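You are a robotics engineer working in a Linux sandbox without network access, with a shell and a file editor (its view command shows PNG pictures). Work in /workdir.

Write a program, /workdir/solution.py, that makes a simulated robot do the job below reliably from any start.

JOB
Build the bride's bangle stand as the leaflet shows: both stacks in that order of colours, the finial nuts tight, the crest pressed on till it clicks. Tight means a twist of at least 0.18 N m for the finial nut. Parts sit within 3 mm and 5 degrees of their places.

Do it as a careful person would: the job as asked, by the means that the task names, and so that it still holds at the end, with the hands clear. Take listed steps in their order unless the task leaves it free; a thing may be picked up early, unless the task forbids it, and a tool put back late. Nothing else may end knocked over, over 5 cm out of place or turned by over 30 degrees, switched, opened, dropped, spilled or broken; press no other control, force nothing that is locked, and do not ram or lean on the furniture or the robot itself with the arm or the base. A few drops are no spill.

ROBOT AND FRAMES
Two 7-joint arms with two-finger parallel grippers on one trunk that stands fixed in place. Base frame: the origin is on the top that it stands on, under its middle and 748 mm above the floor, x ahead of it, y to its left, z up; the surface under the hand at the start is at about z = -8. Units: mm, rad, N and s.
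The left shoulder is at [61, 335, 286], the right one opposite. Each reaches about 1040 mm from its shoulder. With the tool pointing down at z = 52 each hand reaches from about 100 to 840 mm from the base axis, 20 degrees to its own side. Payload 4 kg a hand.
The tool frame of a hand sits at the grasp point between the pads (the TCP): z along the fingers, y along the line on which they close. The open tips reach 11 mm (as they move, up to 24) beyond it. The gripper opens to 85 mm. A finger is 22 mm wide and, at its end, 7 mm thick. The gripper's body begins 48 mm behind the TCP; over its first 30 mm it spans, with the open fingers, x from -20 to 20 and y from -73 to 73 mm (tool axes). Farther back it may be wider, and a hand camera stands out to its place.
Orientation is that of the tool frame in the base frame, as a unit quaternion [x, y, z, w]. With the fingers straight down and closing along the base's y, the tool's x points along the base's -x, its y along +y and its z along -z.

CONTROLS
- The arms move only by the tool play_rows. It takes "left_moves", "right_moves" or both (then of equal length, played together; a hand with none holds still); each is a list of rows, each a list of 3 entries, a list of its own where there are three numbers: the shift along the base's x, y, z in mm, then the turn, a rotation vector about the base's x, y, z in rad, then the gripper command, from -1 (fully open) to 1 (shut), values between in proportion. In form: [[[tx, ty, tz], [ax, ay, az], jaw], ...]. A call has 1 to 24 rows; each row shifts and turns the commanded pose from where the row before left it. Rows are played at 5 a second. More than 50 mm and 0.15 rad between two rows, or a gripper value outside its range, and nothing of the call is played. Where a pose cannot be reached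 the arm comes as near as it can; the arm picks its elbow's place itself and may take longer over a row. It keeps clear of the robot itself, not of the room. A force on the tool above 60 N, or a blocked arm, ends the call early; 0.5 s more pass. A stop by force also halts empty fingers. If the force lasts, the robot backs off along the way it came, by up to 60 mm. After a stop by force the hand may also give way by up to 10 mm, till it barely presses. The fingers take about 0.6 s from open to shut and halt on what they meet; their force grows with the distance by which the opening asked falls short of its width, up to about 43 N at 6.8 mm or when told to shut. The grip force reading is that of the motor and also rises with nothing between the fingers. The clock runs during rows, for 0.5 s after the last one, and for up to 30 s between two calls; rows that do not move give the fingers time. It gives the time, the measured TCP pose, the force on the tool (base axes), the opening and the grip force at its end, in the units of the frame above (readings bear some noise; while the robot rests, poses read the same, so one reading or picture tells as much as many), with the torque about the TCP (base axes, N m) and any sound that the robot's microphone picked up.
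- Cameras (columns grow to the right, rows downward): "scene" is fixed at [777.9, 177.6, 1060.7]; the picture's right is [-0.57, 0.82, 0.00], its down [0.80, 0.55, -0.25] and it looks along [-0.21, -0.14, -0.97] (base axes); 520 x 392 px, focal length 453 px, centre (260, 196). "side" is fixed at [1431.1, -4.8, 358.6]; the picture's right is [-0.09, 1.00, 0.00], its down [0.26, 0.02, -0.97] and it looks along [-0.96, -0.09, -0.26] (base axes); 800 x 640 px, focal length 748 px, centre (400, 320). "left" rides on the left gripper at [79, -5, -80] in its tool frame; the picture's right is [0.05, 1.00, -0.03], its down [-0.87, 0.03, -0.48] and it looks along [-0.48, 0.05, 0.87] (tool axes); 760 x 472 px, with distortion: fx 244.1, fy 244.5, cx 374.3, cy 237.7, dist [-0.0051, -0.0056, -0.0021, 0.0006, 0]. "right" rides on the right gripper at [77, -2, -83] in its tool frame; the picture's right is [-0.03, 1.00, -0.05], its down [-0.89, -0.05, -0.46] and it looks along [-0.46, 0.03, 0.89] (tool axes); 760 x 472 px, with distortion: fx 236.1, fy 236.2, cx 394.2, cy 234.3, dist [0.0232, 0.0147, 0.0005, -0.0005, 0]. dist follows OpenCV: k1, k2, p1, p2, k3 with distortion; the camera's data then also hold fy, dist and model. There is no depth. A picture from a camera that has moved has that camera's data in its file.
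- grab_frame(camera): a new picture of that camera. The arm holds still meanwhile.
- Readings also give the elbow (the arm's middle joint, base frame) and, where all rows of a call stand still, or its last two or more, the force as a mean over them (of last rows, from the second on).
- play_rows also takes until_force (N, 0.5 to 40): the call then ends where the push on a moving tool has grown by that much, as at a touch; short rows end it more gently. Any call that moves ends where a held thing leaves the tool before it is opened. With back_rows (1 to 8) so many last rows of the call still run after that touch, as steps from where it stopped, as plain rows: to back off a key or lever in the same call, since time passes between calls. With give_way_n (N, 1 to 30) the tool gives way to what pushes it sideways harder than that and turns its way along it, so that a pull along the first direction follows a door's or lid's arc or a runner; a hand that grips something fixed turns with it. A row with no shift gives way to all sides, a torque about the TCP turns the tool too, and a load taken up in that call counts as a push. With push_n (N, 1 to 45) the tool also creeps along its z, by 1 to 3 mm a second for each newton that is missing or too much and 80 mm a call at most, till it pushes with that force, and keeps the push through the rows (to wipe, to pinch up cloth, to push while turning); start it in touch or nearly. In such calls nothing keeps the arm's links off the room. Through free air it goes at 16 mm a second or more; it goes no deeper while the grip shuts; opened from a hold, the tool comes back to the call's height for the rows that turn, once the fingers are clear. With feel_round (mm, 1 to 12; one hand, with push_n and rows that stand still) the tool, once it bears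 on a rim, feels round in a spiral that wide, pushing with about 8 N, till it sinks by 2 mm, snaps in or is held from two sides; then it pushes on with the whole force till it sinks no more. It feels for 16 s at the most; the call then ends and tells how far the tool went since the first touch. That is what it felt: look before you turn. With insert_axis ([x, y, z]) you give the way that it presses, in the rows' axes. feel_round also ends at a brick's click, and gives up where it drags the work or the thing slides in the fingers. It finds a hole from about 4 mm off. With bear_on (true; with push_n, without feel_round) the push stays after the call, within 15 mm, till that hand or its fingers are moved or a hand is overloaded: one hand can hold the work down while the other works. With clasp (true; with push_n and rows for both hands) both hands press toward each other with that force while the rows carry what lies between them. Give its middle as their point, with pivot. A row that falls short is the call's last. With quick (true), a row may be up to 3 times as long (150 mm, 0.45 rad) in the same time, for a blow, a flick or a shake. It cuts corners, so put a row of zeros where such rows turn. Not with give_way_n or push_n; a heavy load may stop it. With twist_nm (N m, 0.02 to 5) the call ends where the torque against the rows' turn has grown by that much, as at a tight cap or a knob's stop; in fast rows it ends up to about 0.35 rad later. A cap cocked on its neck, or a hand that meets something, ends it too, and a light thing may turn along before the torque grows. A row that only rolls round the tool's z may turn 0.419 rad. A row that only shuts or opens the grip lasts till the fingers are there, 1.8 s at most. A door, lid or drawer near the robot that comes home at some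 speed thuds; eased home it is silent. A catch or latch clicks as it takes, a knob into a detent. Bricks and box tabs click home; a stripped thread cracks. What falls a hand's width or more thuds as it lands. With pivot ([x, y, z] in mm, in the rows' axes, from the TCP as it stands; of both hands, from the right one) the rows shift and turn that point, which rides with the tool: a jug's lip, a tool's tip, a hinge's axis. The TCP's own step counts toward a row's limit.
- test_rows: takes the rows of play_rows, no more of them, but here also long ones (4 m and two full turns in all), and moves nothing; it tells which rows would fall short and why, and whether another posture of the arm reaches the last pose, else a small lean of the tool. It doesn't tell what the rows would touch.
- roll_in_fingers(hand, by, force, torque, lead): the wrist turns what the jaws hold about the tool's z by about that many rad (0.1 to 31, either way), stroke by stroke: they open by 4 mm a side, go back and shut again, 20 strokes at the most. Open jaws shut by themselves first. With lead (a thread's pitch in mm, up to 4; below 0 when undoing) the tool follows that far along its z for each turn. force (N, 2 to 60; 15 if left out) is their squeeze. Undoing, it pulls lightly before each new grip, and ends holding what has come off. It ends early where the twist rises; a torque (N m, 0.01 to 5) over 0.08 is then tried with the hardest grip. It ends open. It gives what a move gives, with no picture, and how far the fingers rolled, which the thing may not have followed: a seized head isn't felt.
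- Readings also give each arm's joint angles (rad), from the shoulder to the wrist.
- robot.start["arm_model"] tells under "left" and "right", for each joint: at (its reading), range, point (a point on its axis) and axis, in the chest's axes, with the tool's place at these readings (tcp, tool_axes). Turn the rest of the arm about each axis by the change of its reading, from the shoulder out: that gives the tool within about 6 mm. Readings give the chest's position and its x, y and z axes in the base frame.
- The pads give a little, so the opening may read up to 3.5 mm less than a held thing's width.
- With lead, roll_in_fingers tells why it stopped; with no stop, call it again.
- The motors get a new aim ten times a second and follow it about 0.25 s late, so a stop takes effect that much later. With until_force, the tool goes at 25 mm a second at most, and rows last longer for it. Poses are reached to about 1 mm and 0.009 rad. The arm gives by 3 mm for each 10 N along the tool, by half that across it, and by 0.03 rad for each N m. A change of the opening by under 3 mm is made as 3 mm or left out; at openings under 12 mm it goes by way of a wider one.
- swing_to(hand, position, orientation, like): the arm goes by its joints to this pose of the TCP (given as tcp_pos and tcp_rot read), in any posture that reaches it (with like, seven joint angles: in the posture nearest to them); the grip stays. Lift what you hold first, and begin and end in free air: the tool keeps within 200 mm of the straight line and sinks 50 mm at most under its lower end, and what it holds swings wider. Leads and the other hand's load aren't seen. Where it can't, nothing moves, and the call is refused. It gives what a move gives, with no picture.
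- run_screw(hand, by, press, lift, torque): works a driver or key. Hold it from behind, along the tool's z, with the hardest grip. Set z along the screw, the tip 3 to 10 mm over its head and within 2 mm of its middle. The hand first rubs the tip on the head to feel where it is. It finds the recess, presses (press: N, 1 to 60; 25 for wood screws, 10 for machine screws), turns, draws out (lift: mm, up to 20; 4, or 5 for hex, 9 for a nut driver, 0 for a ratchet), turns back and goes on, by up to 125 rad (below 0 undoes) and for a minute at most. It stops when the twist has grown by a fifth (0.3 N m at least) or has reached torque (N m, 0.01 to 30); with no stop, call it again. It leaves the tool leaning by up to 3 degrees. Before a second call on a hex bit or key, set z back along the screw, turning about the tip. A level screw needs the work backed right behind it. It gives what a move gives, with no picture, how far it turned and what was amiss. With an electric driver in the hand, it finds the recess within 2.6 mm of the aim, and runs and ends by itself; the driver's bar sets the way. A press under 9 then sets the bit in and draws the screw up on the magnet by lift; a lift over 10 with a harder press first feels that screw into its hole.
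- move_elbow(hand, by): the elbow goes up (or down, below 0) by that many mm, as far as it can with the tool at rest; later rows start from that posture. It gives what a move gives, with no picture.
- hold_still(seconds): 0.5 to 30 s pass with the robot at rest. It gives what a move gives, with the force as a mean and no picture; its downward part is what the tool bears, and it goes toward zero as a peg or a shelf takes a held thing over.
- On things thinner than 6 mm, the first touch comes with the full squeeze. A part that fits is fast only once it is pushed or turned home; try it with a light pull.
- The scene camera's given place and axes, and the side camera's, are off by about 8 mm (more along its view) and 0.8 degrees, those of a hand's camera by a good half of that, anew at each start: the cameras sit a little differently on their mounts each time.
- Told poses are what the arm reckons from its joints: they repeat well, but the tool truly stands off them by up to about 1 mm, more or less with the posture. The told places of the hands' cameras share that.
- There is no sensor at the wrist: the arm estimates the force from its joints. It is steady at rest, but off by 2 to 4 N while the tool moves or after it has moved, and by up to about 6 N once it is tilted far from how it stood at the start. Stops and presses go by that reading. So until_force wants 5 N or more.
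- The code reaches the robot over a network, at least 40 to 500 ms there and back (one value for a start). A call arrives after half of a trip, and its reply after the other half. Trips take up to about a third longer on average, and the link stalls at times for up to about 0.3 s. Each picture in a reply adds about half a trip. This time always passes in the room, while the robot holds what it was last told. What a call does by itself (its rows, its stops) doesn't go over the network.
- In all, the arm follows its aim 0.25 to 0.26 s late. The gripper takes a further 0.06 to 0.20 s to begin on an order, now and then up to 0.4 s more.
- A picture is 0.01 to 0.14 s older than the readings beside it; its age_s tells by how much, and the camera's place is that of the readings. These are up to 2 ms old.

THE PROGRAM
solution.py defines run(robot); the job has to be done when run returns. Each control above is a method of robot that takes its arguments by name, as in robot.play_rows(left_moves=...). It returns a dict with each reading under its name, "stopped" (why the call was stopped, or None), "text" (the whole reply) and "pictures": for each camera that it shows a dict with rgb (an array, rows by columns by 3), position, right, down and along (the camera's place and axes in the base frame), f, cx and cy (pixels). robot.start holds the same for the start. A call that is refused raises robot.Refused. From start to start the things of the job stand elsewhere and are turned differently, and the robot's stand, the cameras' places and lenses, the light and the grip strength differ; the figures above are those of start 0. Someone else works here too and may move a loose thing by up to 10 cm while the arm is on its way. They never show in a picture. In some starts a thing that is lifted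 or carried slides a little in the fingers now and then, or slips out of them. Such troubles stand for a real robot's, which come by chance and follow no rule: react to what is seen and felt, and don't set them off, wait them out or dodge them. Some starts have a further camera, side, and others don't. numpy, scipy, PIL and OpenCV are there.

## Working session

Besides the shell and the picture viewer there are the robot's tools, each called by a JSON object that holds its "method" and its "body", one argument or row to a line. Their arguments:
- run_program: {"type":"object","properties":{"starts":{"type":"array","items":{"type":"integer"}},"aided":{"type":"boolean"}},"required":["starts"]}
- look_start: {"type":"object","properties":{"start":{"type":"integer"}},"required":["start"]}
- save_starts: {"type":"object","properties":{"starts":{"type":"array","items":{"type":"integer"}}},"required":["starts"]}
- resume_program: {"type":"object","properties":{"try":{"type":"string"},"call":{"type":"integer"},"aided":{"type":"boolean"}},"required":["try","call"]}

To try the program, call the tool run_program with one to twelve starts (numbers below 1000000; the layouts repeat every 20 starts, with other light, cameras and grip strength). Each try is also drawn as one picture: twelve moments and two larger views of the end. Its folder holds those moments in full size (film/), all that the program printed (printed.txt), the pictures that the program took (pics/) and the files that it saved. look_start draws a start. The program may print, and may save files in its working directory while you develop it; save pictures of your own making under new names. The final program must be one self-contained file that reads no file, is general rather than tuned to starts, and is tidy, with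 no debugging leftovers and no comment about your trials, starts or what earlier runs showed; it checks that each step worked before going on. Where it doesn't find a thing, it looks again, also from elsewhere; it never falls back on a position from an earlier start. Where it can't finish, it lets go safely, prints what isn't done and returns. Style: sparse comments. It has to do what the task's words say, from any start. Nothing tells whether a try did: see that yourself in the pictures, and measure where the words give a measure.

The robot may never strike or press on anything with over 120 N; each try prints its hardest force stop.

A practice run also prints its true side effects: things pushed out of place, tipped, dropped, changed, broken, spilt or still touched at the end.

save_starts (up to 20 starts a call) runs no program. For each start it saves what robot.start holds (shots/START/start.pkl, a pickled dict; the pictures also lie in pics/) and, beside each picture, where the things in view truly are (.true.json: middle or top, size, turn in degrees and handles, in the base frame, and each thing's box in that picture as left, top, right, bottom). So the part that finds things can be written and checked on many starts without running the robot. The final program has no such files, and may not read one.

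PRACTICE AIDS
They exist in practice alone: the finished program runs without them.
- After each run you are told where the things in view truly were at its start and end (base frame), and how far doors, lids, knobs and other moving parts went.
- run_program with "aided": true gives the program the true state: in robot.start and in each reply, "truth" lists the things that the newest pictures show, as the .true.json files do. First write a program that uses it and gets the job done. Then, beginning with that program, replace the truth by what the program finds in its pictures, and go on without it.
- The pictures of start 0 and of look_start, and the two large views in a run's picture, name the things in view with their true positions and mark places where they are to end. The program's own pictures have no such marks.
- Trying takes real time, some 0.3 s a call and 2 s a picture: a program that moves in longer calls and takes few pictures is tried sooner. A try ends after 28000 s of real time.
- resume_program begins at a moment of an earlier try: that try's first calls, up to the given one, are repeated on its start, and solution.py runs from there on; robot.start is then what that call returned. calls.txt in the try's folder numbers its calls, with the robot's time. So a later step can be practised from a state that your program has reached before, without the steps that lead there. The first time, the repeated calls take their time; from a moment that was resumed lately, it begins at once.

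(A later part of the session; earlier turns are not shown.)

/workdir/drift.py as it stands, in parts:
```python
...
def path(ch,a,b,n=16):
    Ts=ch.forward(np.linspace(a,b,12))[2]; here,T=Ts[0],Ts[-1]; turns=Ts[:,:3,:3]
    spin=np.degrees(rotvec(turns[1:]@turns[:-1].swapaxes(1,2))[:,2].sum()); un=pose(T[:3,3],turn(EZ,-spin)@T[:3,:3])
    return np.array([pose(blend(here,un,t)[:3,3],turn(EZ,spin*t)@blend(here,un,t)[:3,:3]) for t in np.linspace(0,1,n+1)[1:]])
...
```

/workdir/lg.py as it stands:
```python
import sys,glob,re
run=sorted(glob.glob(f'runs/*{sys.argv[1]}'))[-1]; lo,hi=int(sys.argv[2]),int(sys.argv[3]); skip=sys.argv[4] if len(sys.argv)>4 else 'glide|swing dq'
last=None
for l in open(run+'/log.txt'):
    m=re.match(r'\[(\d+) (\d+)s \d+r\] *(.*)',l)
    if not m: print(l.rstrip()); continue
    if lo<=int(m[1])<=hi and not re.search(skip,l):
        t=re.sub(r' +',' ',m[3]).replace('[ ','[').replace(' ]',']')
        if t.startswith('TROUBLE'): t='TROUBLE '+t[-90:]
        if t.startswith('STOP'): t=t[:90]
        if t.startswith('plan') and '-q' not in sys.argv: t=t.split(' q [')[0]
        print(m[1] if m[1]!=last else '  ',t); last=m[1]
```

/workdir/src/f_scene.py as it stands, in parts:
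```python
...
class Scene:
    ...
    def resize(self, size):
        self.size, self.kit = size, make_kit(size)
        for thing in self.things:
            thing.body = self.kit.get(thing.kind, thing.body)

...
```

{"method": "run_program", "body": {
  "starts": [60,61,62,63,64,65,66,67,68,69]
}}

```text
start 60: the program ran to its end; ended at 1624 s after 922 calls; force stops 0; side effects: none; picture: runs/019_start60/film.png
truly, at the start (base frame, mm): bangle stand base middle [459.0, -46.0, 59.0], turned 20.0 degrees; velvet roll middle [709.0, -377.0, 47.0], turned -59.0 degrees; bridal kada middle [376.0, 204.0, 9.0], turned 74.0 degrees; bridal bangle middle [261.0, 343.0, 8.0], turned -10.0 degrees; bridal bangle middle [648.0, -68.0, 6.0], turned 150.0 degrees; bridal bangle middle [295.0, 115.0, 7.0], turned -7.0 degrees; bridal bangle middle [753.0, -297.0, 7.0], turned 137.0 degrees; bridal kada middle [736.0, -104.0, 8.0], turned -168.0 degrees; velvet roll middle [204.0, -20.0, 16.0], turned 128.0 degrees; bridal kada middle [713.0, -207.0, 8.0], turned 39.0 degrees; bridal bangle middle [624.0, -155.0, 7.0], turned -74.0 degrees; bridal bangle middle [259.0, 199.0, 7.0], turned 61.0 degrees; bridal bangle middle [796.0, -165.0, 6.0], turned -178.0 degrees; bridal bangle middle [317.0, 258.0, 8.0], turned 165.0 degrees; bridal kada middle [177.0, 247.0, 9.0], turned 47.0 degrees; cross bar middle [139.0, 132.0, 14.0], turned 132.0 degrees
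truly, at the end (base frame, mm): bangle stand base middle [457.0, -51.0, 59.0], turned 23.0 degrees; velvet roll middle [504.0, -32.0, 58.0], turned -10.0 degrees; bridal kada middle [411.0, -70.0, 91.0], turned 22.0 degrees; bridal bangle middle [504.0, -32.0, 75.0], turned 57.0 degrees; bridal bangle middle [410.0, -72.0, 49.0], turned -160.0 degrees; bridal bangle middle [502.0, -33.0, 62.0], turned -59.0 degrees; bridal bangle middle [504.0, -31.0, 35.0], turned 172.0 degrees; bridal kada middle [412.0, -70.0, 20.0], turned -68.0 degrees; velvet roll middle [410.0, -71.0, 58.0], turned 24.0 degrees; bridal kada middle [503.0, -33.0, 20.0], turned 58.0 degrees; bridal bangle middle [411.0, -72.0, 35.0], turned -52.0 degrees; bridal bangle middle [504.0, -31.0, 49.0], turned 23.0 degrees; bridal bangle middle [411.0, -70.0, 62.0], turned -90.0 degrees; bridal bangle middle [411.0, -71.0, 75.0], turned 168.0 degrees; bridal kada middle [503.0, -32.0, 91.0], turned -22.0 degrees; cross bar middle [457.0, -52.0, 110.0], turned 23.0 degrees
223 Slipped: the red bangle slipped out of the fingers
456 Slipped: the gold bangle slipped out of the fingers
The bangle stand is built.

start 61: the program ran to its end; ended at 1628 s after 817 calls; force stops 0; side effects: none; picture: runs/019_start61/film.png
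truly, at the start (base frame, mm): bangle stand base middle [446.0, 15.0, 61.0], turned 41.0 degrees; velvet roll middle [470.0, -353.0, 49.0], turned -105.0 degrees; bridal kada middle [558.0, -258.0, 9.0], turned -151.0 degrees; bridal bangle middle [667.0, -299.0, 7.0], turned 1.0 degrees; bridal bangle middle [646.0, -123.0, 7.0], turned 170.0 degrees; bridal bangle middle [495.0, 394.0, 7.0], turned 27.0 degrees; bridal bangle middle [551.0, -344.0, 7.0], turned 155.0 degrees; bridal kada middle [632.0, -208.0, 9.0], turned 10.0 degrees; velvet roll middle [214.0, 316.0, 41.0], turned -121.0 degrees; bridal kada middle [618.0, 453.0, 7.0], turned -103.0 degrees; bridal bangle middle [583.0, 327.0, 8.0], turned 71.0 degrees; bridal bangle middle [532.0, -165.0, 7.0], turned -28.0 degrees; bridal bangle middle [456.0, 314.0, 7.0], turned -21.0 degrees; bridal bangle middle [576.0, 244.0, 8.0], turned 52.0 degrees; bridal kada middle [476.0, 224.0, 9.0], turned -137.0 degrees; cross bar middle [384.0, 344.0, 14.0], turned -80.0 degrees
truly, at the end (base frame, mm): bangle stand base middle [445.0, 15.0, 61.0], turned 41.0 degrees; velvet roll middle [406.0, -20.0, 60.0], turned -65.0 degrees; bridal kada middle [483.0, 49.0, 20.0], turned -94.0 degrees; bridal bangle middle [484.0, 49.0, 36.0], turned 44.0 degrees; bridal bangle middle [485.0, 48.0, 50.0], turned -160.0 degrees; bridal bangle middle [486.0, 48.0, 64.0], turned -10.0 degrees; bridal bangle middle [406.0, -20.0, 36.0], turned -161.0 degrees; bridal kada middle [406.0, -20.0, 20.0], turned 70.0 degrees; velvet roll middle [485.0, 49.0, 60.0], turned -153.0 degrees; bridal kada middle [484.0, 48.0, 94.0], turned -150.0 degrees; bridal bangle middle [484.0, 49.0, 78.0], turned 37.0 degrees; bridal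 bangle middle [406.0, -21.0, 50.0], turned 2.0 degrees; bridal bangle middle [406.0, -19.0, 64.0], turned -69.0 degrees; bridal bangle middle [405.0, -19.0, 78.0], turned 19.0 degrees; bridal kada middle [405.0, -19.0, 94.0], turned -170.0 degrees; cross bar middle [445.0, 15.0, 114.0], turned -139.0 degrees
90 NoWay: no clear way for the right arm
512 Refusal: swing_to was refused: it found no way there; nothing moved
The bangle stand is built.

start 62: the program ran to its end; ended at 1345 s after 772 calls; force stops 0; side effects: none; picture: runs/019_start62/film.png
truly, at the start (base frame, mm): bangle stand base middle [499.0, -107.0, 59.0], turned 165.0 degrees; velvet roll middle [409.0, -415.0, 47.0], turned -150.0 degrees; bridal kada middle [523.0, -388.0, 8.0], turned 120.0 degrees; bridal bangle middle [541.0, -315.0, 7.0], turned -142.0 degrees; bridal bangle middle [700.0, 213.0, 6.0], turned 18.0 degrees; bridal bangle middle [632.0, -328.0, 6.0], turned 11.0 degrees; bridal bangle middle [574.0, 176.0, 7.0], turned -128.0 degrees; bridal kada middle [593.0, -400.0, 8.0], turned -110.0 degrees; velvet roll middle [371.0, 234.0, 39.0], turned 92.0 degrees; bridal kada middle [497.0, 109.0, 8.0], turned 20.0 degrees; bridal bangle middle [567.0, -491.0, 7.0], turned -28.0 degrees; bridal bangle middle [589.0, 251.0, 6.0], turned -147.0 degrees; bridal bangle middle [651.0, 134.0, 6.0], turned 65.0 degrees; bridal bangle middle [648.0, 21.0, 4.0], turned 160.0 degrees; bridal kada middle [497.0, -454.0, 8.0], turned 58.0 degrees; cross bar middle [506.0, 271.0, 12.0], turned -103.0 degrees
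truly, at the end (base frame, mm): bangle stand base middle [498.0, -109.0, 59.0], turned 165.0 degrees; velvet roll middle [449.0, -95.0, 58.0], turned -89.0 degrees; bridal kada middle [546.0, -123.0, 20.0], turned 179.0 degrees; bridal bangle middle [547.0, -124.0, 35.0], turned -97.0 degrees; bridal bangle middle [449.0, -94.0, 49.0], turned -14.0 degrees; bridal bangle middle [449.0, -97.0, 62.0], turned 55.0 degrees; bridal bangle middle [449.0, -95.0, 75.0], turned -154.0 degrees; bridal kada middle [449.0, -96.0, 20.0], turned -65.0 degrees; velvet roll middle [547.0, -122.0, 58.0], turned -178.0 degrees; bridal kada middle [547.0, -122.0, 91.0], turned 5.0 degrees; bridal bangle middle [548.0, -123.0, 75.0], turned 47.0 degrees; bridal bangle middle [547.0, -121.0, 49.0], turned -179.0 degrees; bridal bangle middle [546.0, -122.0, 62.0], turned 35.0 degrees; bridal bangle middle [450.0, -96.0, 35.0], turned 84.0 degrees; bridal kada middle [449.0, -95.0, 91.0], turned 134.0 degrees; cross bar middle [499.0, -109.0, 110.0], turned 164.0 degrees
378 Trouble: the red bangle is not where it was
The bangle stand is built.

start 63: the program ran to its end; ended at 1371 s after 801 calls; force stops 0; side effects: none; picture: runs/019_start63/film.png
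truly, at the start (base frame, mm): bangle stand base middle [412.0, 128.0, 58.0], turned -56.0 degrees; velvet roll middle [438.0, -251.0, 46.0], turned 75.0 degrees; bridal kada middle [531.0, -110.0, 7.0], turned 22.0 degrees; bridal bangle middle [624.0, -219.0, 6.0], turned 49.0 degrees; bridal bangle middle [639.0, -121.0, 5.0], turned -34.0 degrees; bridal bangle middle [475.0, 532.0, 6.0], turned -143.0 degrees; bridal bangle middle [539.0, -263.0, 3.0], turned -152.0 degrees; bridal kada middle [612.0, 12.0, 7.0], turned -77.0 degrees; velvet roll middle [410.0, 290.0, 47.0], turned 37.0 degrees; bridal kada middle [562.0, 561.0, 8.0], turned -179.0 degrees; bridal bangle middle [504.0, 359.0, 6.0], turned -64.0 degrees; bridal bangle middle [508.0, -30.0, 5.0], turned -7.0 degrees; bridal bangle middle [589.0, 471.0, 6.0], turned -175.0 degrees; bridal bangle middle [631.0, 349.0, 6.0], turned -127.0 degrees; bridal kada middle [507.0, 443.0, 8.0], turned -111.0 degrees; cross bar middle [402.0, 466.0, 12.0], turned 114.0 degrees
truly, at the end (base frame, mm): bangle stand base middle [413.0, 128.0, 58.0], turned -56.0 degrees; velvet roll middle [385.0, 171.0, 58.0], turned 123.0 degrees; bridal kada middle [385.0, 171.0, 19.0], turned 83.0 degrees; bridal bangle middle [442.0, 85.0, 75.0], turned 87.0 degrees; bridal bangle middle [384.0, 170.0, 48.0], turned 0.0 degrees; bridal bangle middle [385.0, 171.0, 61.0], turned 162.0 degrees; bridal bangle middle [386.0, 171.0, 75.0], turned -89.0 degrees; bridal kada middle [442.0, 84.0, 19.0], turned -85.0 degrees; velvet roll middle [442.0, 86.0, 58.0], turned 10.0 degrees; bridal kada middle [386.0, 172.0, 91.0], turned 124.0 degrees; bridal bangle middle [443.0, 84.0, 34.0], turned -103.0 degrees; bridal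 bangle middle [442.0, 87.0, 48.0], turned -3.0 degrees; bridal bangle middle [443.0, 85.0, 61.0], turned 144.0 degrees; bridal bangle middle [385.0, 171.0, 34.0], turned -156.0 degrees; bridal kada middle [442.0, 86.0, 91.0], turned -152.0 degrees; cross bar middle [413.0, 129.0, 110.0], turned -56.0 degrees
The bangle stand is built.

start 64: the program ran to its end; ended at 1496 s after 829 calls; force stops 0; side effects: none; picture: runs/019_start64/film.png
truly, at the start (base frame, mm): bangle stand base middle [445.0, 27.0, 58.0], turned -4.0 degrees; velvet roll middle [357.0, -348.0, 46.0], turned 52.0 degrees; bridal kada middle [459.0, -339.0, 8.0], turned 141.0 degrees; bridal bangle middle [619.0, 221.0, 7.0], turned 108.0 degrees; bridal bangle middle [447.0, -232.0, 6.0], turned -84.0 degrees; bridal bangle middle [579.0, -373.0, 6.0], turned 98.0 degrees; bridal bangle middle [513.0, 328.0, 7.0], turned -89.0 degrees; bridal kada middle [521.0, -303.0, 8.0], turned 146.0 degrees; velvet roll middle [376.0, 93.0, 31.0], turned 168.0 degrees; bridal kada middle [685.0, 355.0, 5.0], turned -60.0 degrees; bridal bangle middle [466.0, 164.0, 7.0], turned -172.0 degrees; bridal bangle middle [527.0, -203.0, 6.0], turned -141.0 degrees; bridal bangle middle [456.0, 257.0, 7.0], turned -176.0 degrees; bridal bangle middle [601.0, 123.0, 7.0], turned -73.0 degrees; bridal kada middle [476.0, -414.0, 8.0], turned -65.0 degrees; cross bar middle [390.0, 315.0, 13.0], turned -91.0 degrees
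truly, at the end (base frame, mm): bangle stand base middle [445.0, 27.0, 58.0], turned -5.0 degrees; velvet roll middle [395.0, 31.0, 58.0], turned 17.0 degrees; bridal kada middle [396.0, 31.0, 19.0], turned 137.0 degrees; bridal bangle middle [495.0, 23.0, 75.0], turned 88.0 degrees; bridal bangle middle [396.0, 31.0, 48.0], turned -45.0 degrees; bridal bangle middle [395.0, 31.0, 61.0], turned 153.0 degrees; bridal bangle middle [395.0, 32.0, 75.0], turned -124.0 degrees; bridal kada middle [496.0, 23.0, 19.0], turned 123.0 degrees; velvet roll middle [496.0, 22.0, 58.0], turned 165.0 degrees; bridal kada middle [496.0, 22.0, 90.0], turned -93.0 degrees; bridal bangle middle [496.0, 22.0, 35.0], turned 169.0 degrees; bridal bangle middle [496.0, 21.0, 48.0], turned -114.0 degrees; bridal bangle middle [496.0, 23.0, 61.0], turned 163.0 degrees; bridal bangle middle [395.0, 31.0, 35.0], turned -100.0 degrees; bridal kada middle [395.0, 31.0, 90.0], turned -11.0 degrees; cross bar middle [445.0, 28.0, 109.0], turned 175.0 degrees
659 Trouble: the fingers did not close on the finial nut
665 Trouble: the finial nut is not where it was
The bangle stand is built.

start 65: the program ran to its end; ended at 1784 s after 955 calls; force stops 0; side effects: none; picture: runs/019_start65/film.png
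truly, at the start (base frame, mm): bangle stand base middle [494.0, 112.0, 64.0], turned 175.0 degrees; velvet roll middle [445.0, -244.0, 52.0], turned -127.0 degrees; bridal kada middle [550.0, -169.0, 12.0], turned -98.0 degrees; bridal bangle middle [666.0, -268.0, 11.0], turned -13.0 degrees; bridal bangle middle [564.0, -255.0, 10.0], turned 1.0 degrees; bridal bangle middle [531.0, -74.0, 10.0], turned -117.0 degrees; bridal bangle middle [653.0, 403.0, 12.0], turned 13.0 degrees; bridal kada middle [639.0, -122.0, 12.0], turned 82.0 degrees; velvet roll middle [330.0, 408.0, 44.0], turned -133.0 degrees; bridal kada middle [684.0, 509.0, 11.0], turned -46.0 degrees; bridal bangle middle [533.0, 311.0, 12.0], turned 114.0 degrees; bridal bangle middle [567.0, 463.0, 11.0], turned 179.0 degrees; bridal bangle middle [615.0, -44.0, 10.0], turned -54.0 degrees; bridal bangle middle [637.0, 233.0, 3.0], turned 162.0 degrees; bridal kada middle [558.0, 384.0, 13.0], turned 141.0 degrees; cross bar middle [447.0, 438.0, 17.0], turned 88.0 degrees
truly, at the end (base frame, mm): bangle stand base middle [494.0, 112.0, 64.0], turned 175.0 degrees; velvet roll middle [443.0, 117.0, 63.0], turned -86.0 degrees; bridal kada middle [444.0, 117.0, 24.0], turned -46.0 degrees; bridal bangle middle [546.0, 109.0, 81.0], turned 12.0 degrees; bridal bangle middle [442.0, 116.0, 53.0], turned 41.0 degrees; bridal bangle middle [546.0, 108.0, 67.0], turned -107.0 degrees; bridal bangle middle [443.0, 117.0, 81.0], turned -23.0 degrees; bridal kada middle [546.0, 106.0, 24.0], turned 160.0 degrees; velvet roll middle [546.0, 107.0, 63.0], turned -62.0 degrees; bridal kada middle [443.0, 117.0, 97.0], turned 10.0 degrees; bridal bangle middle [444.0, 118.0, 40.0], turned 88.0 degrees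; bridal bangle middle [546.0, 108.0, 53.0], turned 146.0 degrees; bridal bangle middle [442.0, 116.0, 67.0], turned -30.0 degrees; bridal bangle middle [546.0, 108.0, 40.0], turned 143.0 degrees; bridal kada middle [546.0, 107.0, 97.0], turned 106.0 degrees; cross bar middle [495.0, 113.0, 116.0], turned -5.0 degrees
152 Slipped: the gold bangle slipped out of the fingers
173 Slipped: the gold bangle slipped out of the fingers
191 Trouble: the gold bangle is not where it was
199 Trouble: the fingers met something beside the gold bangle
204 Trouble: the gold bangle is not where it was
The bangle stand is built.

start 66: the program ran to its end; ended at 1704 s after 835 calls; force stops 0; side effects: none; picture: runs/019_start66/film.png
truly, at the start (base frame, mm): bangle stand base middle [493.0, -43.0, 58.0], turned 85.0 degrees; velvet roll middle [804.0, -364.0, 15.0], turned 48.0 degrees; bridal kada middle [668.0, -132.0, 8.0], turned -152.0 degrees; bridal bangle middle [810.0, -148.0, 7.0], turned 54.0 degrees; bridal bangle middle [679.0, -57.0, 6.0], turned 19.0 degrees; bridal bangle middle [595.0, -101.0, 6.0], turned 56.0 degrees; bridal bangle middle [758.0, -217.0, 7.0], turned 147.0 degrees; bridal kada middle [749.0, -106.0, 8.0], turned 157.0 degrees; velvet roll middle [214.0, -42.0, 15.0], turned -40.0 degrees; bridal kada middle [407.0, 209.0, 9.0], turned 142.0 degrees; bridal bangle middle [259.0, 158.0, 8.0], turned 64.0 degrees; bridal bangle middle [280.0, 262.0, 7.0], turned 133.0 degrees; bridal bangle middle [352.0, 83.0, 7.0], turned 102.0 degrees; bridal bangle middle [461.0, 160.0, 7.0], turned 55.0 degrees; bridal kada middle [219.0, 220.0, 9.0], turned -34.0 degrees; cross bar middle [209.0, 127.0, 14.0], turned -46.0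 degrees
truly, at the end (base frame, mm): bangle stand base middle [493.0, -43.0, 58.0], turned 84.0 degrees; velvet roll middle [499.0, 7.0, 58.0], turned 61.0 degrees; bridal kada middle [487.0, -94.0, 19.0], turned -107.0 degrees; bridal bangle middle [499.0, 7.0, 35.0], turned 125.0 degrees; bridal bangle middle [488.0, -94.0, 48.0], turned -32.0 degrees; bridal bangle middle [499.0, 8.0, 61.0], turned 65.0 degrees; bridal bangle middle [489.0, -94.0, 35.0], turned -138.0 degrees; bridal kada middle [498.0, 7.0, 19.0], turned -116.0 degrees; velvet roll middle [488.0, -93.0, 58.0], turned -4.0 degrees; bridal kada middle [488.0, -92.0, 90.0], turned 92.0 degrees; bridal bangle middle [498.0, 8.0, 75.0], turned 13.0 degrees; bridal bangle middle [497.0, 7.0, 48.0], turned -142.0 degrees; bridal bangle middle [488.0, -92.0, 61.0], turned 125.0 degrees; bridal bangle middle [488.0, -93.0, 75.0], turned 48.0 degrees; bridal kada middle [499.0, 8.0, 90.0], turned -160.0 degrees; cross bar middle [494.0, -42.0, 109.0], turned 84.0 degrees
475 Trouble: there is no room to grasp the finial nut
The bangle stand is built.

start 67: the program ran to its end; ended at 1975 s after 922 calls; force stops 0; side effects: none; picture: runs/019_start67/film.png
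truly, at the start (base frame, mm): bangle stand base middle [485.0, -97.0, 66.0], turned 107.0 degrees; velvet roll middle [443.0, -493.0, 53.0], turned -165.0 degrees; bridal kada middle [519.0, -399.0, 14.0], turned -135.0 degrees; bridal bangle middle [643.0, 253.0, 13.0], turned -68.0 degrees; bridal bangle middle [547.0, -286.0, 12.0], turned -122.0 degrees; bridal bangle middle [624.0, -301.0, 12.0], turned 180.0 degrees; bridal bangle middle [600.0, -396.0, 12.0], turned -177.0 degrees; bridal kada middle [510.0, -476.0, 14.0], turned -75.0 degrees; velvet roll middle [328.0, 167.0, 46.0], turned -90.0 degrees; bridal kada middle [591.0, -514.0, 14.0], turned 74.0 degrees; bridal bangle middle [493.0, 72.0, 13.0], turned -34.0 degrees; bridal bangle middle [559.0, 260.0, 12.0], turned -38.0 degrees; bridal bangle middle [632.0, 146.0, 12.0], turned -46.0 degrees; bridal bangle middle [626.0, 20.0, 12.0], turned -127.0 degrees; bridal kada middle [562.0, 169.0, 14.0], turned 80.0 degrees; cross bar middle [450.0, 216.0, 19.0], turned -100.0 degrees
truly, at the end (base frame, mm): bangle stand base middle [486.0, -102.0, 66.0], turned 107.0 degrees; velvet roll middle [471.0, -52.0, 65.0], turned -104.0 degrees; bridal kada middle [501.0, -151.0, 25.0], turned -99.0 degrees; bridal bangle middle [471.0, -51.0, 83.0], turned -111.0 degrees; bridal bangle middle [500.0, -153.0, 55.0], turned -89.0 degrees; bridal bangle middle [472.0, -53.0, 69.0], turned -149.0 degrees; bridal bangle middle [471.0, -53.0, 41.0], turned -131.0 degrees; bridal kada middle [469.0, -53.0, 25.0], turned -24.0 degrees; velvet roll middle [501.0, -152.0, 65.0], turned 166.0 degrees; bridal kada middle [472.0, -53.0, 99.0], turned 122.0 degrees; bridal bangle middle [501.0, -151.0, 41.0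], turned -84.0 degrees; bridal bangle middle [472.0, -52.0, 55.0], turned -65.0 degrees; bridal bangle middle [501.0, -152.0, 69.0], turned -89.0 degrees; bridal bangle middle [502.0, -151.0, 83.0], turned -111.0 degrees; bridal kada middle [502.0, -151.0, 99.0], turned 37.0 degrees; cross bar middle [487.0, -102.0, 118.0], turned -74.0 degrees
230 Trouble: the fingers did not close on the red bangle
236 Trouble: the red bangle is not where it was
510 Slipped: the finial nut slipped out of the fingers
852 Slipped: the crest slipped out of the fingers
The bangle stand is built.

start 68: the program ran to its end; ended at 1859 s after 984 calls; force stops 0; side effects: none; picture: runs/019_start68/film.png
truly, at the start (base frame, mm): bangle stand base middle [458.0, 48.0, 57.0], turned 26.0 degrees; velvet roll middle [442.0, -258.0, 45.0], turned -3.0 degrees; bridal kada middle [595.0, -189.0, 7.0], turned -168.0 degrees; bridal bangle middle [628.0, -291.0, 6.0], turned 17.0 degrees; bridal bangle middle [664.0, -107.0, 5.0], turned -134.0 degrees; bridal bangle middle [543.0, -137.0, 5.0], turned 86.0 degrees; bridal bangle middle [680.0, -185.0, 6.0], turned -24.0 degrees; bridal kada middle [547.0, -287.0, 7.0], turned 149.0 degrees; velvet roll middle [394.0, 268.0, 45.0], turned 74.0 degrees; bridal kada middle [635.0, 477.0, 7.0], turned -79.0 degrees; bridal bangle middle [539.0, 281.0, 6.0], turned 49.0 degrees; bridal bangle middle [536.0, 439.0, 5.0], turned 74.0 degrees; bridal bangle middle [597.0, 355.0, 5.0], turned -169.0 degrees; bridal bangle middle [612.0, 270.0, 6.0], turned -67.0 degrees; bridal kada middle [485.0, 371.0, 7.0], turned -37.0 degrees; cross bar middle [387.0, 397.0, 11.0], turned 87.0 degrees
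truly, at the end (base frame, mm): bangle stand base middle [456.0, 47.0, 57.0], turned 26.0 degrees; velvet roll middle [501.0, 69.0, 57.0], turned 23.0 degrees; bridal kada middle [412.0, 25.0, 18.0], turned -155.0 degrees; bridal bangle middle [501.0, 70.0, 34.0], turned 74.0 degrees; bridal bangle middle [411.0, 26.0, 47.0], turned -143.0 degrees; bridal bangle middle [501.0, 71.0, 60.0], turned 83.0 degrees; bridal bangle middle [412.0, 25.0, 34.0], turned 19.0 degrees; bridal kada middle [501.0, 68.0, 18.0], turned -106.0 degrees; velvet roll middle [411.0, 25.0, 57.0], turned 40.0 degrees; bridal kada middle [502.0, 69.0, 89.0], turned -127.0 degrees; bridal bangle middle [412.0, 26.0, 74.0], turned 15.0 degrees; bridal bangle middle [500.0, 69.0, 47.0], turned 27.0 degrees; bridal bangle middle [411.0, 25.0, 60.0], turned 144.0 degrees; bridal bangle middle [501.0, 70.0, 74.0], turned -86.0 degrees; bridal kada middle [411.0, 26.0, 89.0], turned -86.0 degrees; cross bar middle [456.0, 47.0, 108.0], turned 26.0 degrees
260 Slipped: the white bangle slipped out of the fingers
282 Trouble: the fingers did not close on the white bangle
288 Trouble: the white bangle is not where it was
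495 Slipped: the cross bar slipped out of the fingers
550 Slipped: the finial nut slipped out of the fingers
570 Trouble: there is no room to grasp the finial nut
The bangle stand is built.

start 69: the program ran to its end; ended at 1568 s after 841 calls; force stops 0; side effects: none; picture: runs/019_start69/film.png
truly, at the start (base frame, mm): bangle stand base middle [447.0, -22.0, 66.0], turned -160.0 degrees; velvet roll middle [177.0, -184.0, 53.0], turned -90.0 degrees; bridal kada middle [249.0, -196.0, 12.0], turned 63.0 degrees; bridal bangle middle [310.0, -133.0, 11.0], turned 171.0 degrees; bridal bangle middle [392.0, -216.0, 10.0], turned 153.0 degrees; bridal bangle middle [812.0, 114.0, 10.0], turned 145.0 degrees; bridal bangle middle [723.0, 26.0, 11.0], turned 90.0 degrees; bridal kada middle [308.0, -268.0, 12.0], turned -73.0 degrees; velvet roll middle [516.0, 232.0, 32.0], turned 14.0 degrees; bridal kada middle [857.0, 10.0, 12.0], turned -161.0 degrees; bridal bangle middle [679.0, 104.0, 11.0], turned -28.0 degrees; bridal bangle middle [210.0, -278.0, 10.0], turned 75.0 degrees; bridal bangle middle [205.0, -370.0, 10.0], turned -32.0 degrees; bridal bangle middle [643.0, -47.0, 11.0], turned -21.0 degrees; bridal kada middle [626.0, 30.0, 12.0], turned -83.0 degrees; cross bar middle [707.0, 201.0, 13.0], turned 159.0 degrees
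truly, at the end (base frame, mm): bangle stand base middle [447.0, -23.0, 66.0], turned -160.0 degrees; velvet roll middle [498.0, -4.0, 65.0], turned -56.0 degrees; bridal kada middle [395.0, -41.0, 100.0], turned 84.0 degrees; bridal bangle middle [398.0, -40.0, 40.0], turned 118.0 degrees; bridal bangle middle [395.0, -42.0, 55.0], turned -152.0 degrees; bridal bangle middle [395.0, -41.0, 69.0], turned 29.0 degrees; bridal bangle middle [498.0, -4.0, 83.0], turned 35.0 degrees; bridal kada middle [498.0, -4.0, 100.0], turned -54.0 degrees; velvet roll middle [396.0, -42.0, 65.0], turned 91.0 degrees; bridal kada middle [497.0, -5.0, 24.0], turned -79.0 degrees; bridal bangle middle [395.0, -41.0, 83.0], turned -98.0 degrees; bridal bangle middle [498.0, -4.0, 55.0], turned 123.0 degrees; bridal bangle middle [497.0, -5.0, 69.0], turned -42.0 degrees; bridal bangle middle [498.0, -6.0, 40.0], turned -16.0 degrees; bridal kada middle [398.0, -42.0, 24.0], turned -140.0 degrees; cross bar middle [447.0, -23.0, 120.0], turned -160.0 degrees
289 Trouble: the fingers did not close on the white bangle
296 Trouble: the white bangle is not where it was
The bangle stand is built.
```

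```bash
cd /workdir && cp -r src bak/src6; for r in runs/019_*; do echo "$r $(grep -a -o "fall [0-9.-]*" $r/log.txt | tr '\n' ' ') | $(grep -a HEARD $r/log.txt | sed 's/.*HEARD//' | cut -c1-40 | tr '\n' ';') | $(grep -a -o 'hardest press[^.]*' $r/replies.txt | sort | tail -1)"; done; python3 - <<'E'
import glob,cv2,numpy as np,os
ims=[]
for r in sorted(glob.glob('runs/019_*')):
    p=sorted(glob.glob(r+'/pics/*.png'),key=lambda s:int(os.path.basename(s).split('_')[0]))[-1]
    im=cv2.resize(cv2.imread(p),None,fx=.68,fy=.68,interpolation=cv2.INTER_AREA); cv2.putText(im,r[-7:],(5,20),0,0.7,(0,255,255),2); ims.append(im)
ims+= [ims[0]*0]*2
cv2.imwrite('v/a.png',np.vstack([np.hstack(ims[i:i+3]) for i in range(0,12,3)]))
E
```

```text
runs/019_start60 fall 0.31 fall 0.27  |  snap; | 
runs/019_start61 fall 0.38 fall 0.54  |  snap; | 
runs/019_start62 fall 0.38 fall 0.32  |  snap; | 
runs/019_start63 fall 0.28 fall 0.34  |  snap; | 
runs/019_start64 fall 0.32 fall 0.21 fall 0.25 fall 0.31  |  snap; | 
runs/019_start65 fall 0.42 fall 0.32  |  snap; | 
runs/019_start66 fall 0.2 fall 0.36 fall 0.26 fall 0.37  |  snap; | 
runs/019_start67 fall 0.26 fall 0.27 fall 0.3  |  snap; | 
runs/019_start68 fall 0.14 fall 0.32 fall 0.15 fall 0.24 fall 0.27  |  snap; | 
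runs/019_start69 fall 0.42 fall 0.33  |  snap; | 
```

View /workdir/v/a.png

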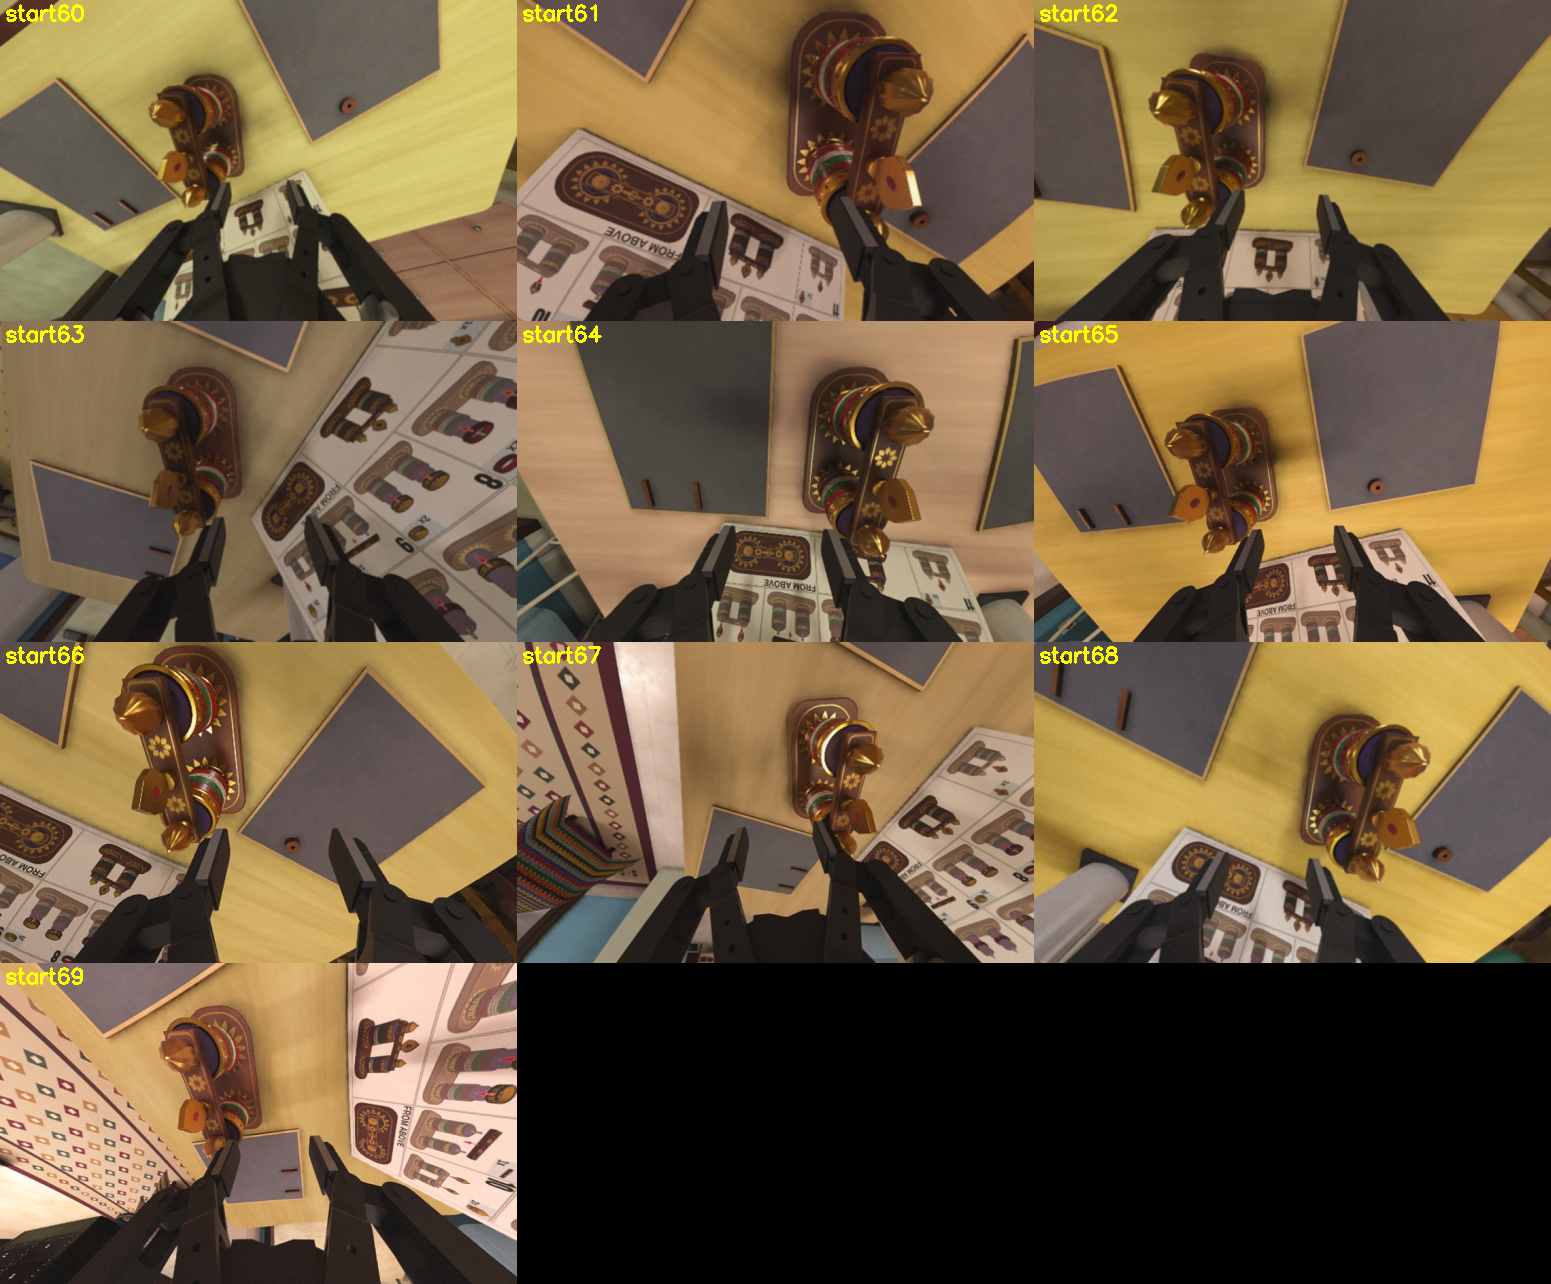

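```bash
cd /workdir && python3 lg.py 019_start61 80 100 'seen|icon' | cut -c1-170; echo; python3 lg.py 019_start61 498 522 'seen' | cut -c1-200; echo; python3 lg.py 019_start66 462 485 'glide|swing' | grep -vE "q 0\.[0-3]" | cut -c1-170 | uniq; echo; python3 lg.py 019_start68 560 582 'glide|swing' | grep -vE "q 0\.[0-3]" | cut -c1-170 | uniq; echo;  python3 lg.py 019_start65 173 222 'glide|swing' | grep -vE "q 0\.[0-3]|seen (red|green|white)" | cut -c1-170 | uniq
```

```text
81 glide 8 dq [-0.23 0.01 -0.31 -0. 0.1 -0. -0.09] miss [0.62 0.42]
84 glide 5 dq [-0.28 0. -0.2 -0.01 -0.04 0.01 0.09] miss [0.76 0.34]
85 ['gold', 'red', 'white', 'green', 'red', 'gold'] {'roll': 2, 'ring': 12, 'bar': 1, 'crest': 1, 'holder': 1, 'nut': 2} 1.05
   == checkpoint 0
   == velvet roll 1
87 glide 10 dq [0.56 0.01 0.7 0.02 -0.11 0. 0.13] miss [1.65 0.26]
88 swing dq [-0.01 0. -0.02 -0. 0. 0. -0.01]
90 TROUBLE f"no clear way for the {self.name} arm") <run_path>.NoWay: no clear way for the right arm 
93 glide 12 dq [0.18 0.01 0.28 0.01 -0.2 0.02 0.18] miss [1.36 0.26]
95 glide 3 dq [0.22 0. 0.31 0. -0.17 0.02 0.18] miss [1.4 0.15]
96 plan roll right cost 1.49 slack 15.0 take [469.54 -352.89 82.87] [-0.87 -0.5 0.] 0.0 leave [405.32 -19.8 95.25] 0.0
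98 lower [0.06 -0.31 -0.77] [0.3 0.6 -0.2] 64.4
99 grip roll 49.35 49.1 45.8 [-0.24 -0.01 -0.47] [-0.2 1.2 -0.7]

498 glide 13 dq [0.04 -0.01 0.07 0.01 -0.07 0.01 0.06] miss [3.12 0.2]
500 glide 2 dq [0.02 0.03 0.04 0.01 -0.06 -0.03 0.06] miss [0.63 0.22]
501 plan nut right cost 4.47 slack 15.0 take [483.63 -133.07 27.29] [-0.98 0.18 -0.] 18.42 leave [491.35 -167.66 17.98] 70.0
502 glide 2 dq [-0.05 0.04 -0.07 0.01 0.05 -0.06 -0.03] miss [1.66 0.51]
504 lower [-0.33 -0.53 -0.59] [-0.4 0.1 1.2] 41.2
505 grip nut 25.72 24.8 45.7 [-0.33 -0.23 -0.39] [-3.1 -0.5 -0.7]
508 REFUSED swing_to {'hand': 'right', 'position': [491.16927110274685, -167.30223054286375, 95.2494705282204], 'like': [-0.34151232149510413, 1.22351139279466, -0.36767211948567613, 1.283500108555903
510 REFUSED swing_to {'hand': 'right', 'position': [491.16927110274713, -167.30223054286307, 145.24947052822046], 'like': [-0.35073669095589, 1.1317860324510856, -0.3841072813590502, 1.307197030358382
512 REFUSED swing_to {'hand': 'right', 'position': [491.1692711027451, -167.3022305428624, 275.24947052822], 'like': [-0.37052128005887885, 0.9259549872538262, -0.4294704502411607, 1.2770779557709575,
   TROUBLE  from None <run_path>.Refusal: swing_to was refused: it found no way there; nothing moved 
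514 glide 9 dq [-0.03 -0.01 -0.04 -0.01 0.04 0.02 -0.03] miss [1.4 0.35]
515 hold nut 0.49 [0.01 0.24 0.07] [-0.01 -0.52 -0.03] 0.49 [-0.06 0.25 0.18] [-0.01 -0.58 -0.02] 
521 STOP play_rows stopped in row 9 (right hand): the force on the tool changed by as much as 
   lower [0.41 0.14 3.2] [-0.6 0.9 0.7] 24.8

462 lower [0.29 0.08 2.] [1.8 1.9 2.6] 25.8
463 lower [0.2 0.2 -1.8] [1.7 -0.7 -0.5] 25.8
467 sits 0.61 [0.3 0.65 -0.9] 0.59
   seen bar [493.36 -42.21 109.09] [0.01 0.01 1.] q 0.61 foot 112.02 [0.31 0.24 4.48] 0.65 1
   == checkpoint 15
   == finial nut 1
475 seen crest [520.86 -264.55 -1.97] [-0.81 -0.58 -0.1] q 0.66 foot 0.16 [0.28 0.73 4.71] 0.81 2
   seen holder [594.79 -225.19 7.61] [0. 0. 1.] q 0.59 foot 11.13 [0.28 0.2 4.21] 0.51 2
   seen crest [520.82 -264.62 -2.09] [-0.81 -0.58 -0.1] q 0.65 foot 0.01 [0.27 0.72 4.69] 0.8 2
   seen crest [520.98 -264.38 -1.77] [-0.81 -0.58 -0.1] q 0.66 foot 0.37 [0.28 0.73 4.68] 0.83 2
   seen crest [520.97 -264.36 -1.76] [-0.81 -0.58 -0.1] q 0.66 foot 0.35 [0.28 0.72 4.69] 0.82 2
   seen crest [511.75 -273.05 -3.03] [0.67 0.74 0.08] q 0.4 foot -4.31 [0.05 0.43 5.29] 0.52 2
   seen nut [582.58 -198.24 14.46] [0.42 -0.08 0.9] q 0.42 foot 3.11 [0.39 0.59 4.35] 0.8 2
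   seen nut [582.48 -200.55 11.22] [0.58 -0.77 -0.26] q 0.47 foot 8.52 [0.4 0.6 4.35] 0.95 2
   seen nut [583.33 -195.42 7.06] [0. -0. 1.] q 0.4 foot -1.92 [0.38 0.68 4.48] 0.9 2
   TROUBLE sp the {NAMES[thing.kind]}") <run_path>.Trouble: there is no room to grasp the finial nut 
   seen nut [645.84 -276.44 13.17] [-0.6 -0.8 0.02] q 0.65 foot 9.09 [0.37 0.66 4.52] 0.95 2
   seen nut [645.84 -276.54 13.29] [-0.6 -0.8 0.03] q 0.65 foot 9.19 [0.36 0.66 4.5] 0.96 2
   seen nut [646.25 -276.09 12.82] [-0.52 -0.73 -0.45] q 0.5 foot 11.34 [0.34 0.63 4.47] 0.85 2
   seen nut [647.88 -274.07 17.4] [0. -0. 1.] q 0.53 foot 8.42 [0.33 0.69 4.55] 0.93 2
   plan nut right cost 5.87 slack 15.0 take [638.56 -286.12 24.16] [0.8 -0.6 0.] 59.02 leave [635.56 -133.94 29.27] 30.0
483 lower [0.34 -0.08 -0.66] [0.1 0.5 -2.3] 39.9
484 grip nut 24.69 23.9 37.5 [0.14 0.12 -0.76] [0.1 0.4 -2.2]

   seen nut [314.57 -266.93 2.6] [-0.92 0.16 0.34] q 0.46 foot -3.08 [0.35 0.58 4.67] 0.99 4
   seen nut [314.84 -267.16 1.77] [-0.76 0.04 -0.65] q 0.62 foot 1.1 [0.37 0.59 4.62] 1.0 4
   seen nut [317.75 -267.46 5.17] [-0. -0. 1.] q 0.51 foot -2.43 [0.35 0.59 4.66] 0.98 4
   sought nut [319.06 -273.72 0.46] found
   seen nut [472.89 -361.23 7.52] [0.22 0.39 0.89] q 0.43 foot -2.86 [0.38 0.62 4.59] 0.96 2
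   seen nut [471.59 -366.28 2.87] [-0.04 -1. -0.02] q 0.42 foot 0.29 [0.3 0.59 4.64] 0.95 2
   seen nut [470.74 -365.5 0.63] [-0.32 -0.71 -0.63] q 0.59 foot 0.16 [0.41 0.64 4.66] 0.96 2
   seen nut [334.84 -281.67 12.29] [-0.67 -0.09 -0.74] q 0.41 foot 10.05 [0.16 0.69 5.02] 1.0 2
   seen nut [471.9 -362.79 7.42] [0. 0. 1.] q 0.47 foot -0.17 [0.45 0.7 4.63] 0.96 2
   TROUBLE sp the {NAMES[thing.kind]}") <run_path>.Trouble: there is no room to grasp the finial nut 
571 REARRANGE nut
578 seen nut [313.99 -267.5 0.54] [-0.77 0.06 -0.64] q 0.64 foot -0.01 [0.38 0.71 4.73] 0.99 3
   seen nut [313.99 -267.49 0.54] [-0.77 0.06 -0.64] q 0.64 foot -0.01 [0.38 0.71 4.73] 0.99 3
   seen nut [461.7 -357.31 5.32] [-0.85 0.5 0.13] q 0.4 foot 2.34 [0.19 0.62 4.51] 0.98 2
   seen nut [313.99 -267.5 0.53] [-0.77 0.06 -0.64] q 0.64 foot -0.01 [0.38 0.71 4.73] 0.99 3
   seen nut [316.89 -267.62 5.2] [-0. 0. 1.] q 0.47 foot -2.4 [0.33 0.7 4.82] 0.89 3

173 STOP play_rows stopped in row 5 (right hand): the held thing left the tool; the commanded 
   TROUBLE ipped out of the fingers") <run_path>.Slipped: the gold bangle slipped out of the fingers 
   seen gold [443.78 119.4 13.79] [-0.02 -0.25 0.97] q 0.41 foot 4.39 [0.13 0.34 4.5] 0.75 2
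   stray gold [671.77 -292.38 21.84] [0.51 0.7 0.5] 0.66 0.12
   stray gold [544.91 43.18 47.52] [-0.15 0.69 0.71] 0.63 0.12
   stray gold [302.17 -208.88 40.95] [-0.51 0.7 0.5] 0.54 0.12
   seen gold [553. 46.09 34.23] [0.04 0.66 0.75] q 0.44 foot 15.99 [0.26 0.3 4.38] 0.87 3
   sought gold [551.02 -169.6 4.66] found
   seen gold [442.56 124.86 21.17] [-0. 0. 1.] q 0.44 foot 17.86 [0.13 0.07 3.79] 0.13 2
   stray gold [519.57 36.77 25.68] [0.18 0.85 0.5] 0.58 0.1
   stray gold [449.7 68.71 37.87] [-0.15 0.69 0.71] 0.57 0.1
   stray gold [598. -16.64 23.03] [0.21 -0.98 0.] 0.54 0.1
   seen gold [519.96 34.73 31.5] [0.07 0.78 0.62] q 0.41 foot 11.29 [0.14 0.5 4.4] 0.78 2
   TROUBLE AMES[kind]} is not where it was") <run_path>.Trouble: the gold bangle is not where it was 
196 seen gold [520.84 34.62 32.6] [0.08 0.79 0.61] q 0.43 foot 12.31 [0.12 0.52 4.82] 0.98 2
   seen gold [519.77 35.19 38.1] [0.08 0.86 0.5] q 0.48 foot 16.87 [0.14 0.49 4.68] 0.92 2
   plan gold right cost 3.57 slack 15.0 take [519.73 34.79 51.03] [-1. 0.09 -0.] 14.92 leave [551.78 96.82 29.82] 45.0
199 STOP play_rows stopped in row 9 (right hand): the force on the tool changed by as much as 
   lower [0.37 0.01 12.57] [-0.2 0.4 -0.5] 74.7
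   TROUBLE NAMES[thing.kind]}") <run_path>.Trouble: the fingers met something beside the gold bangle 
   seen gold [514.92 38.44 35.79] [0.04 0.88 0.48] q 0.4 foot 14.23 [0.12 0.54 4.81] 0.99 2
   seen gold [636.89 -118.12 16.44] [-0. 0. 1.] q 0.58 foot 13.13 [0.19 0.53 4.26] 0.8 2
   TROUBLE AMES[kind]} is not where it was") <run_path>.Trouble: the gold bangle is not where it was 
   seen gold [637.81 -118.02 14.76] [-0. -0. 1.] q 0.51 foot 11.45 [0.12 0.29 4.15] 0.54 2
   seen gold [639.71 -122.48 12.47] [-0. 0. 1.] q 0.78 foot 9.16 [0.23 0.66 4.32] 0.99 2
   seen gold [551.97 -169.96 12.5] [0. 0. 1.] q 0.77 foot 9.19 [0.13 0.53 5.] 0.61 2
   plan gold right cost 2.65 slack 15.0 take [639.71 -120.81 27.43] [-1. 0. -0.] 14.0 leave [545.42 107.73 38.64] 14.0
213 lower [-0.01 0.51 1.27] [-0.4 0.2 0.] 74.7
214 grip gold 59.11 58.8 47.7 [-0.11 0.41 1.47] [-0.5 0.1 0.3]
219 hold gold 0.65 [-0.17 -0.68 -0.14] [0.1 -0.96 0.02] 0.65 [-0.26 -0.72 -0.04] [0.09 -1.24 0.02] 
222 hold gold 0.66 [0.04 0.37 0.01] [-0.04 1.19 -0.01] 0.66 [0.11 0.38 -0.09] [-0.05 1.44 -0.01] 
   base 0.47 [-0.44 -0.07 0.] 0.03
```

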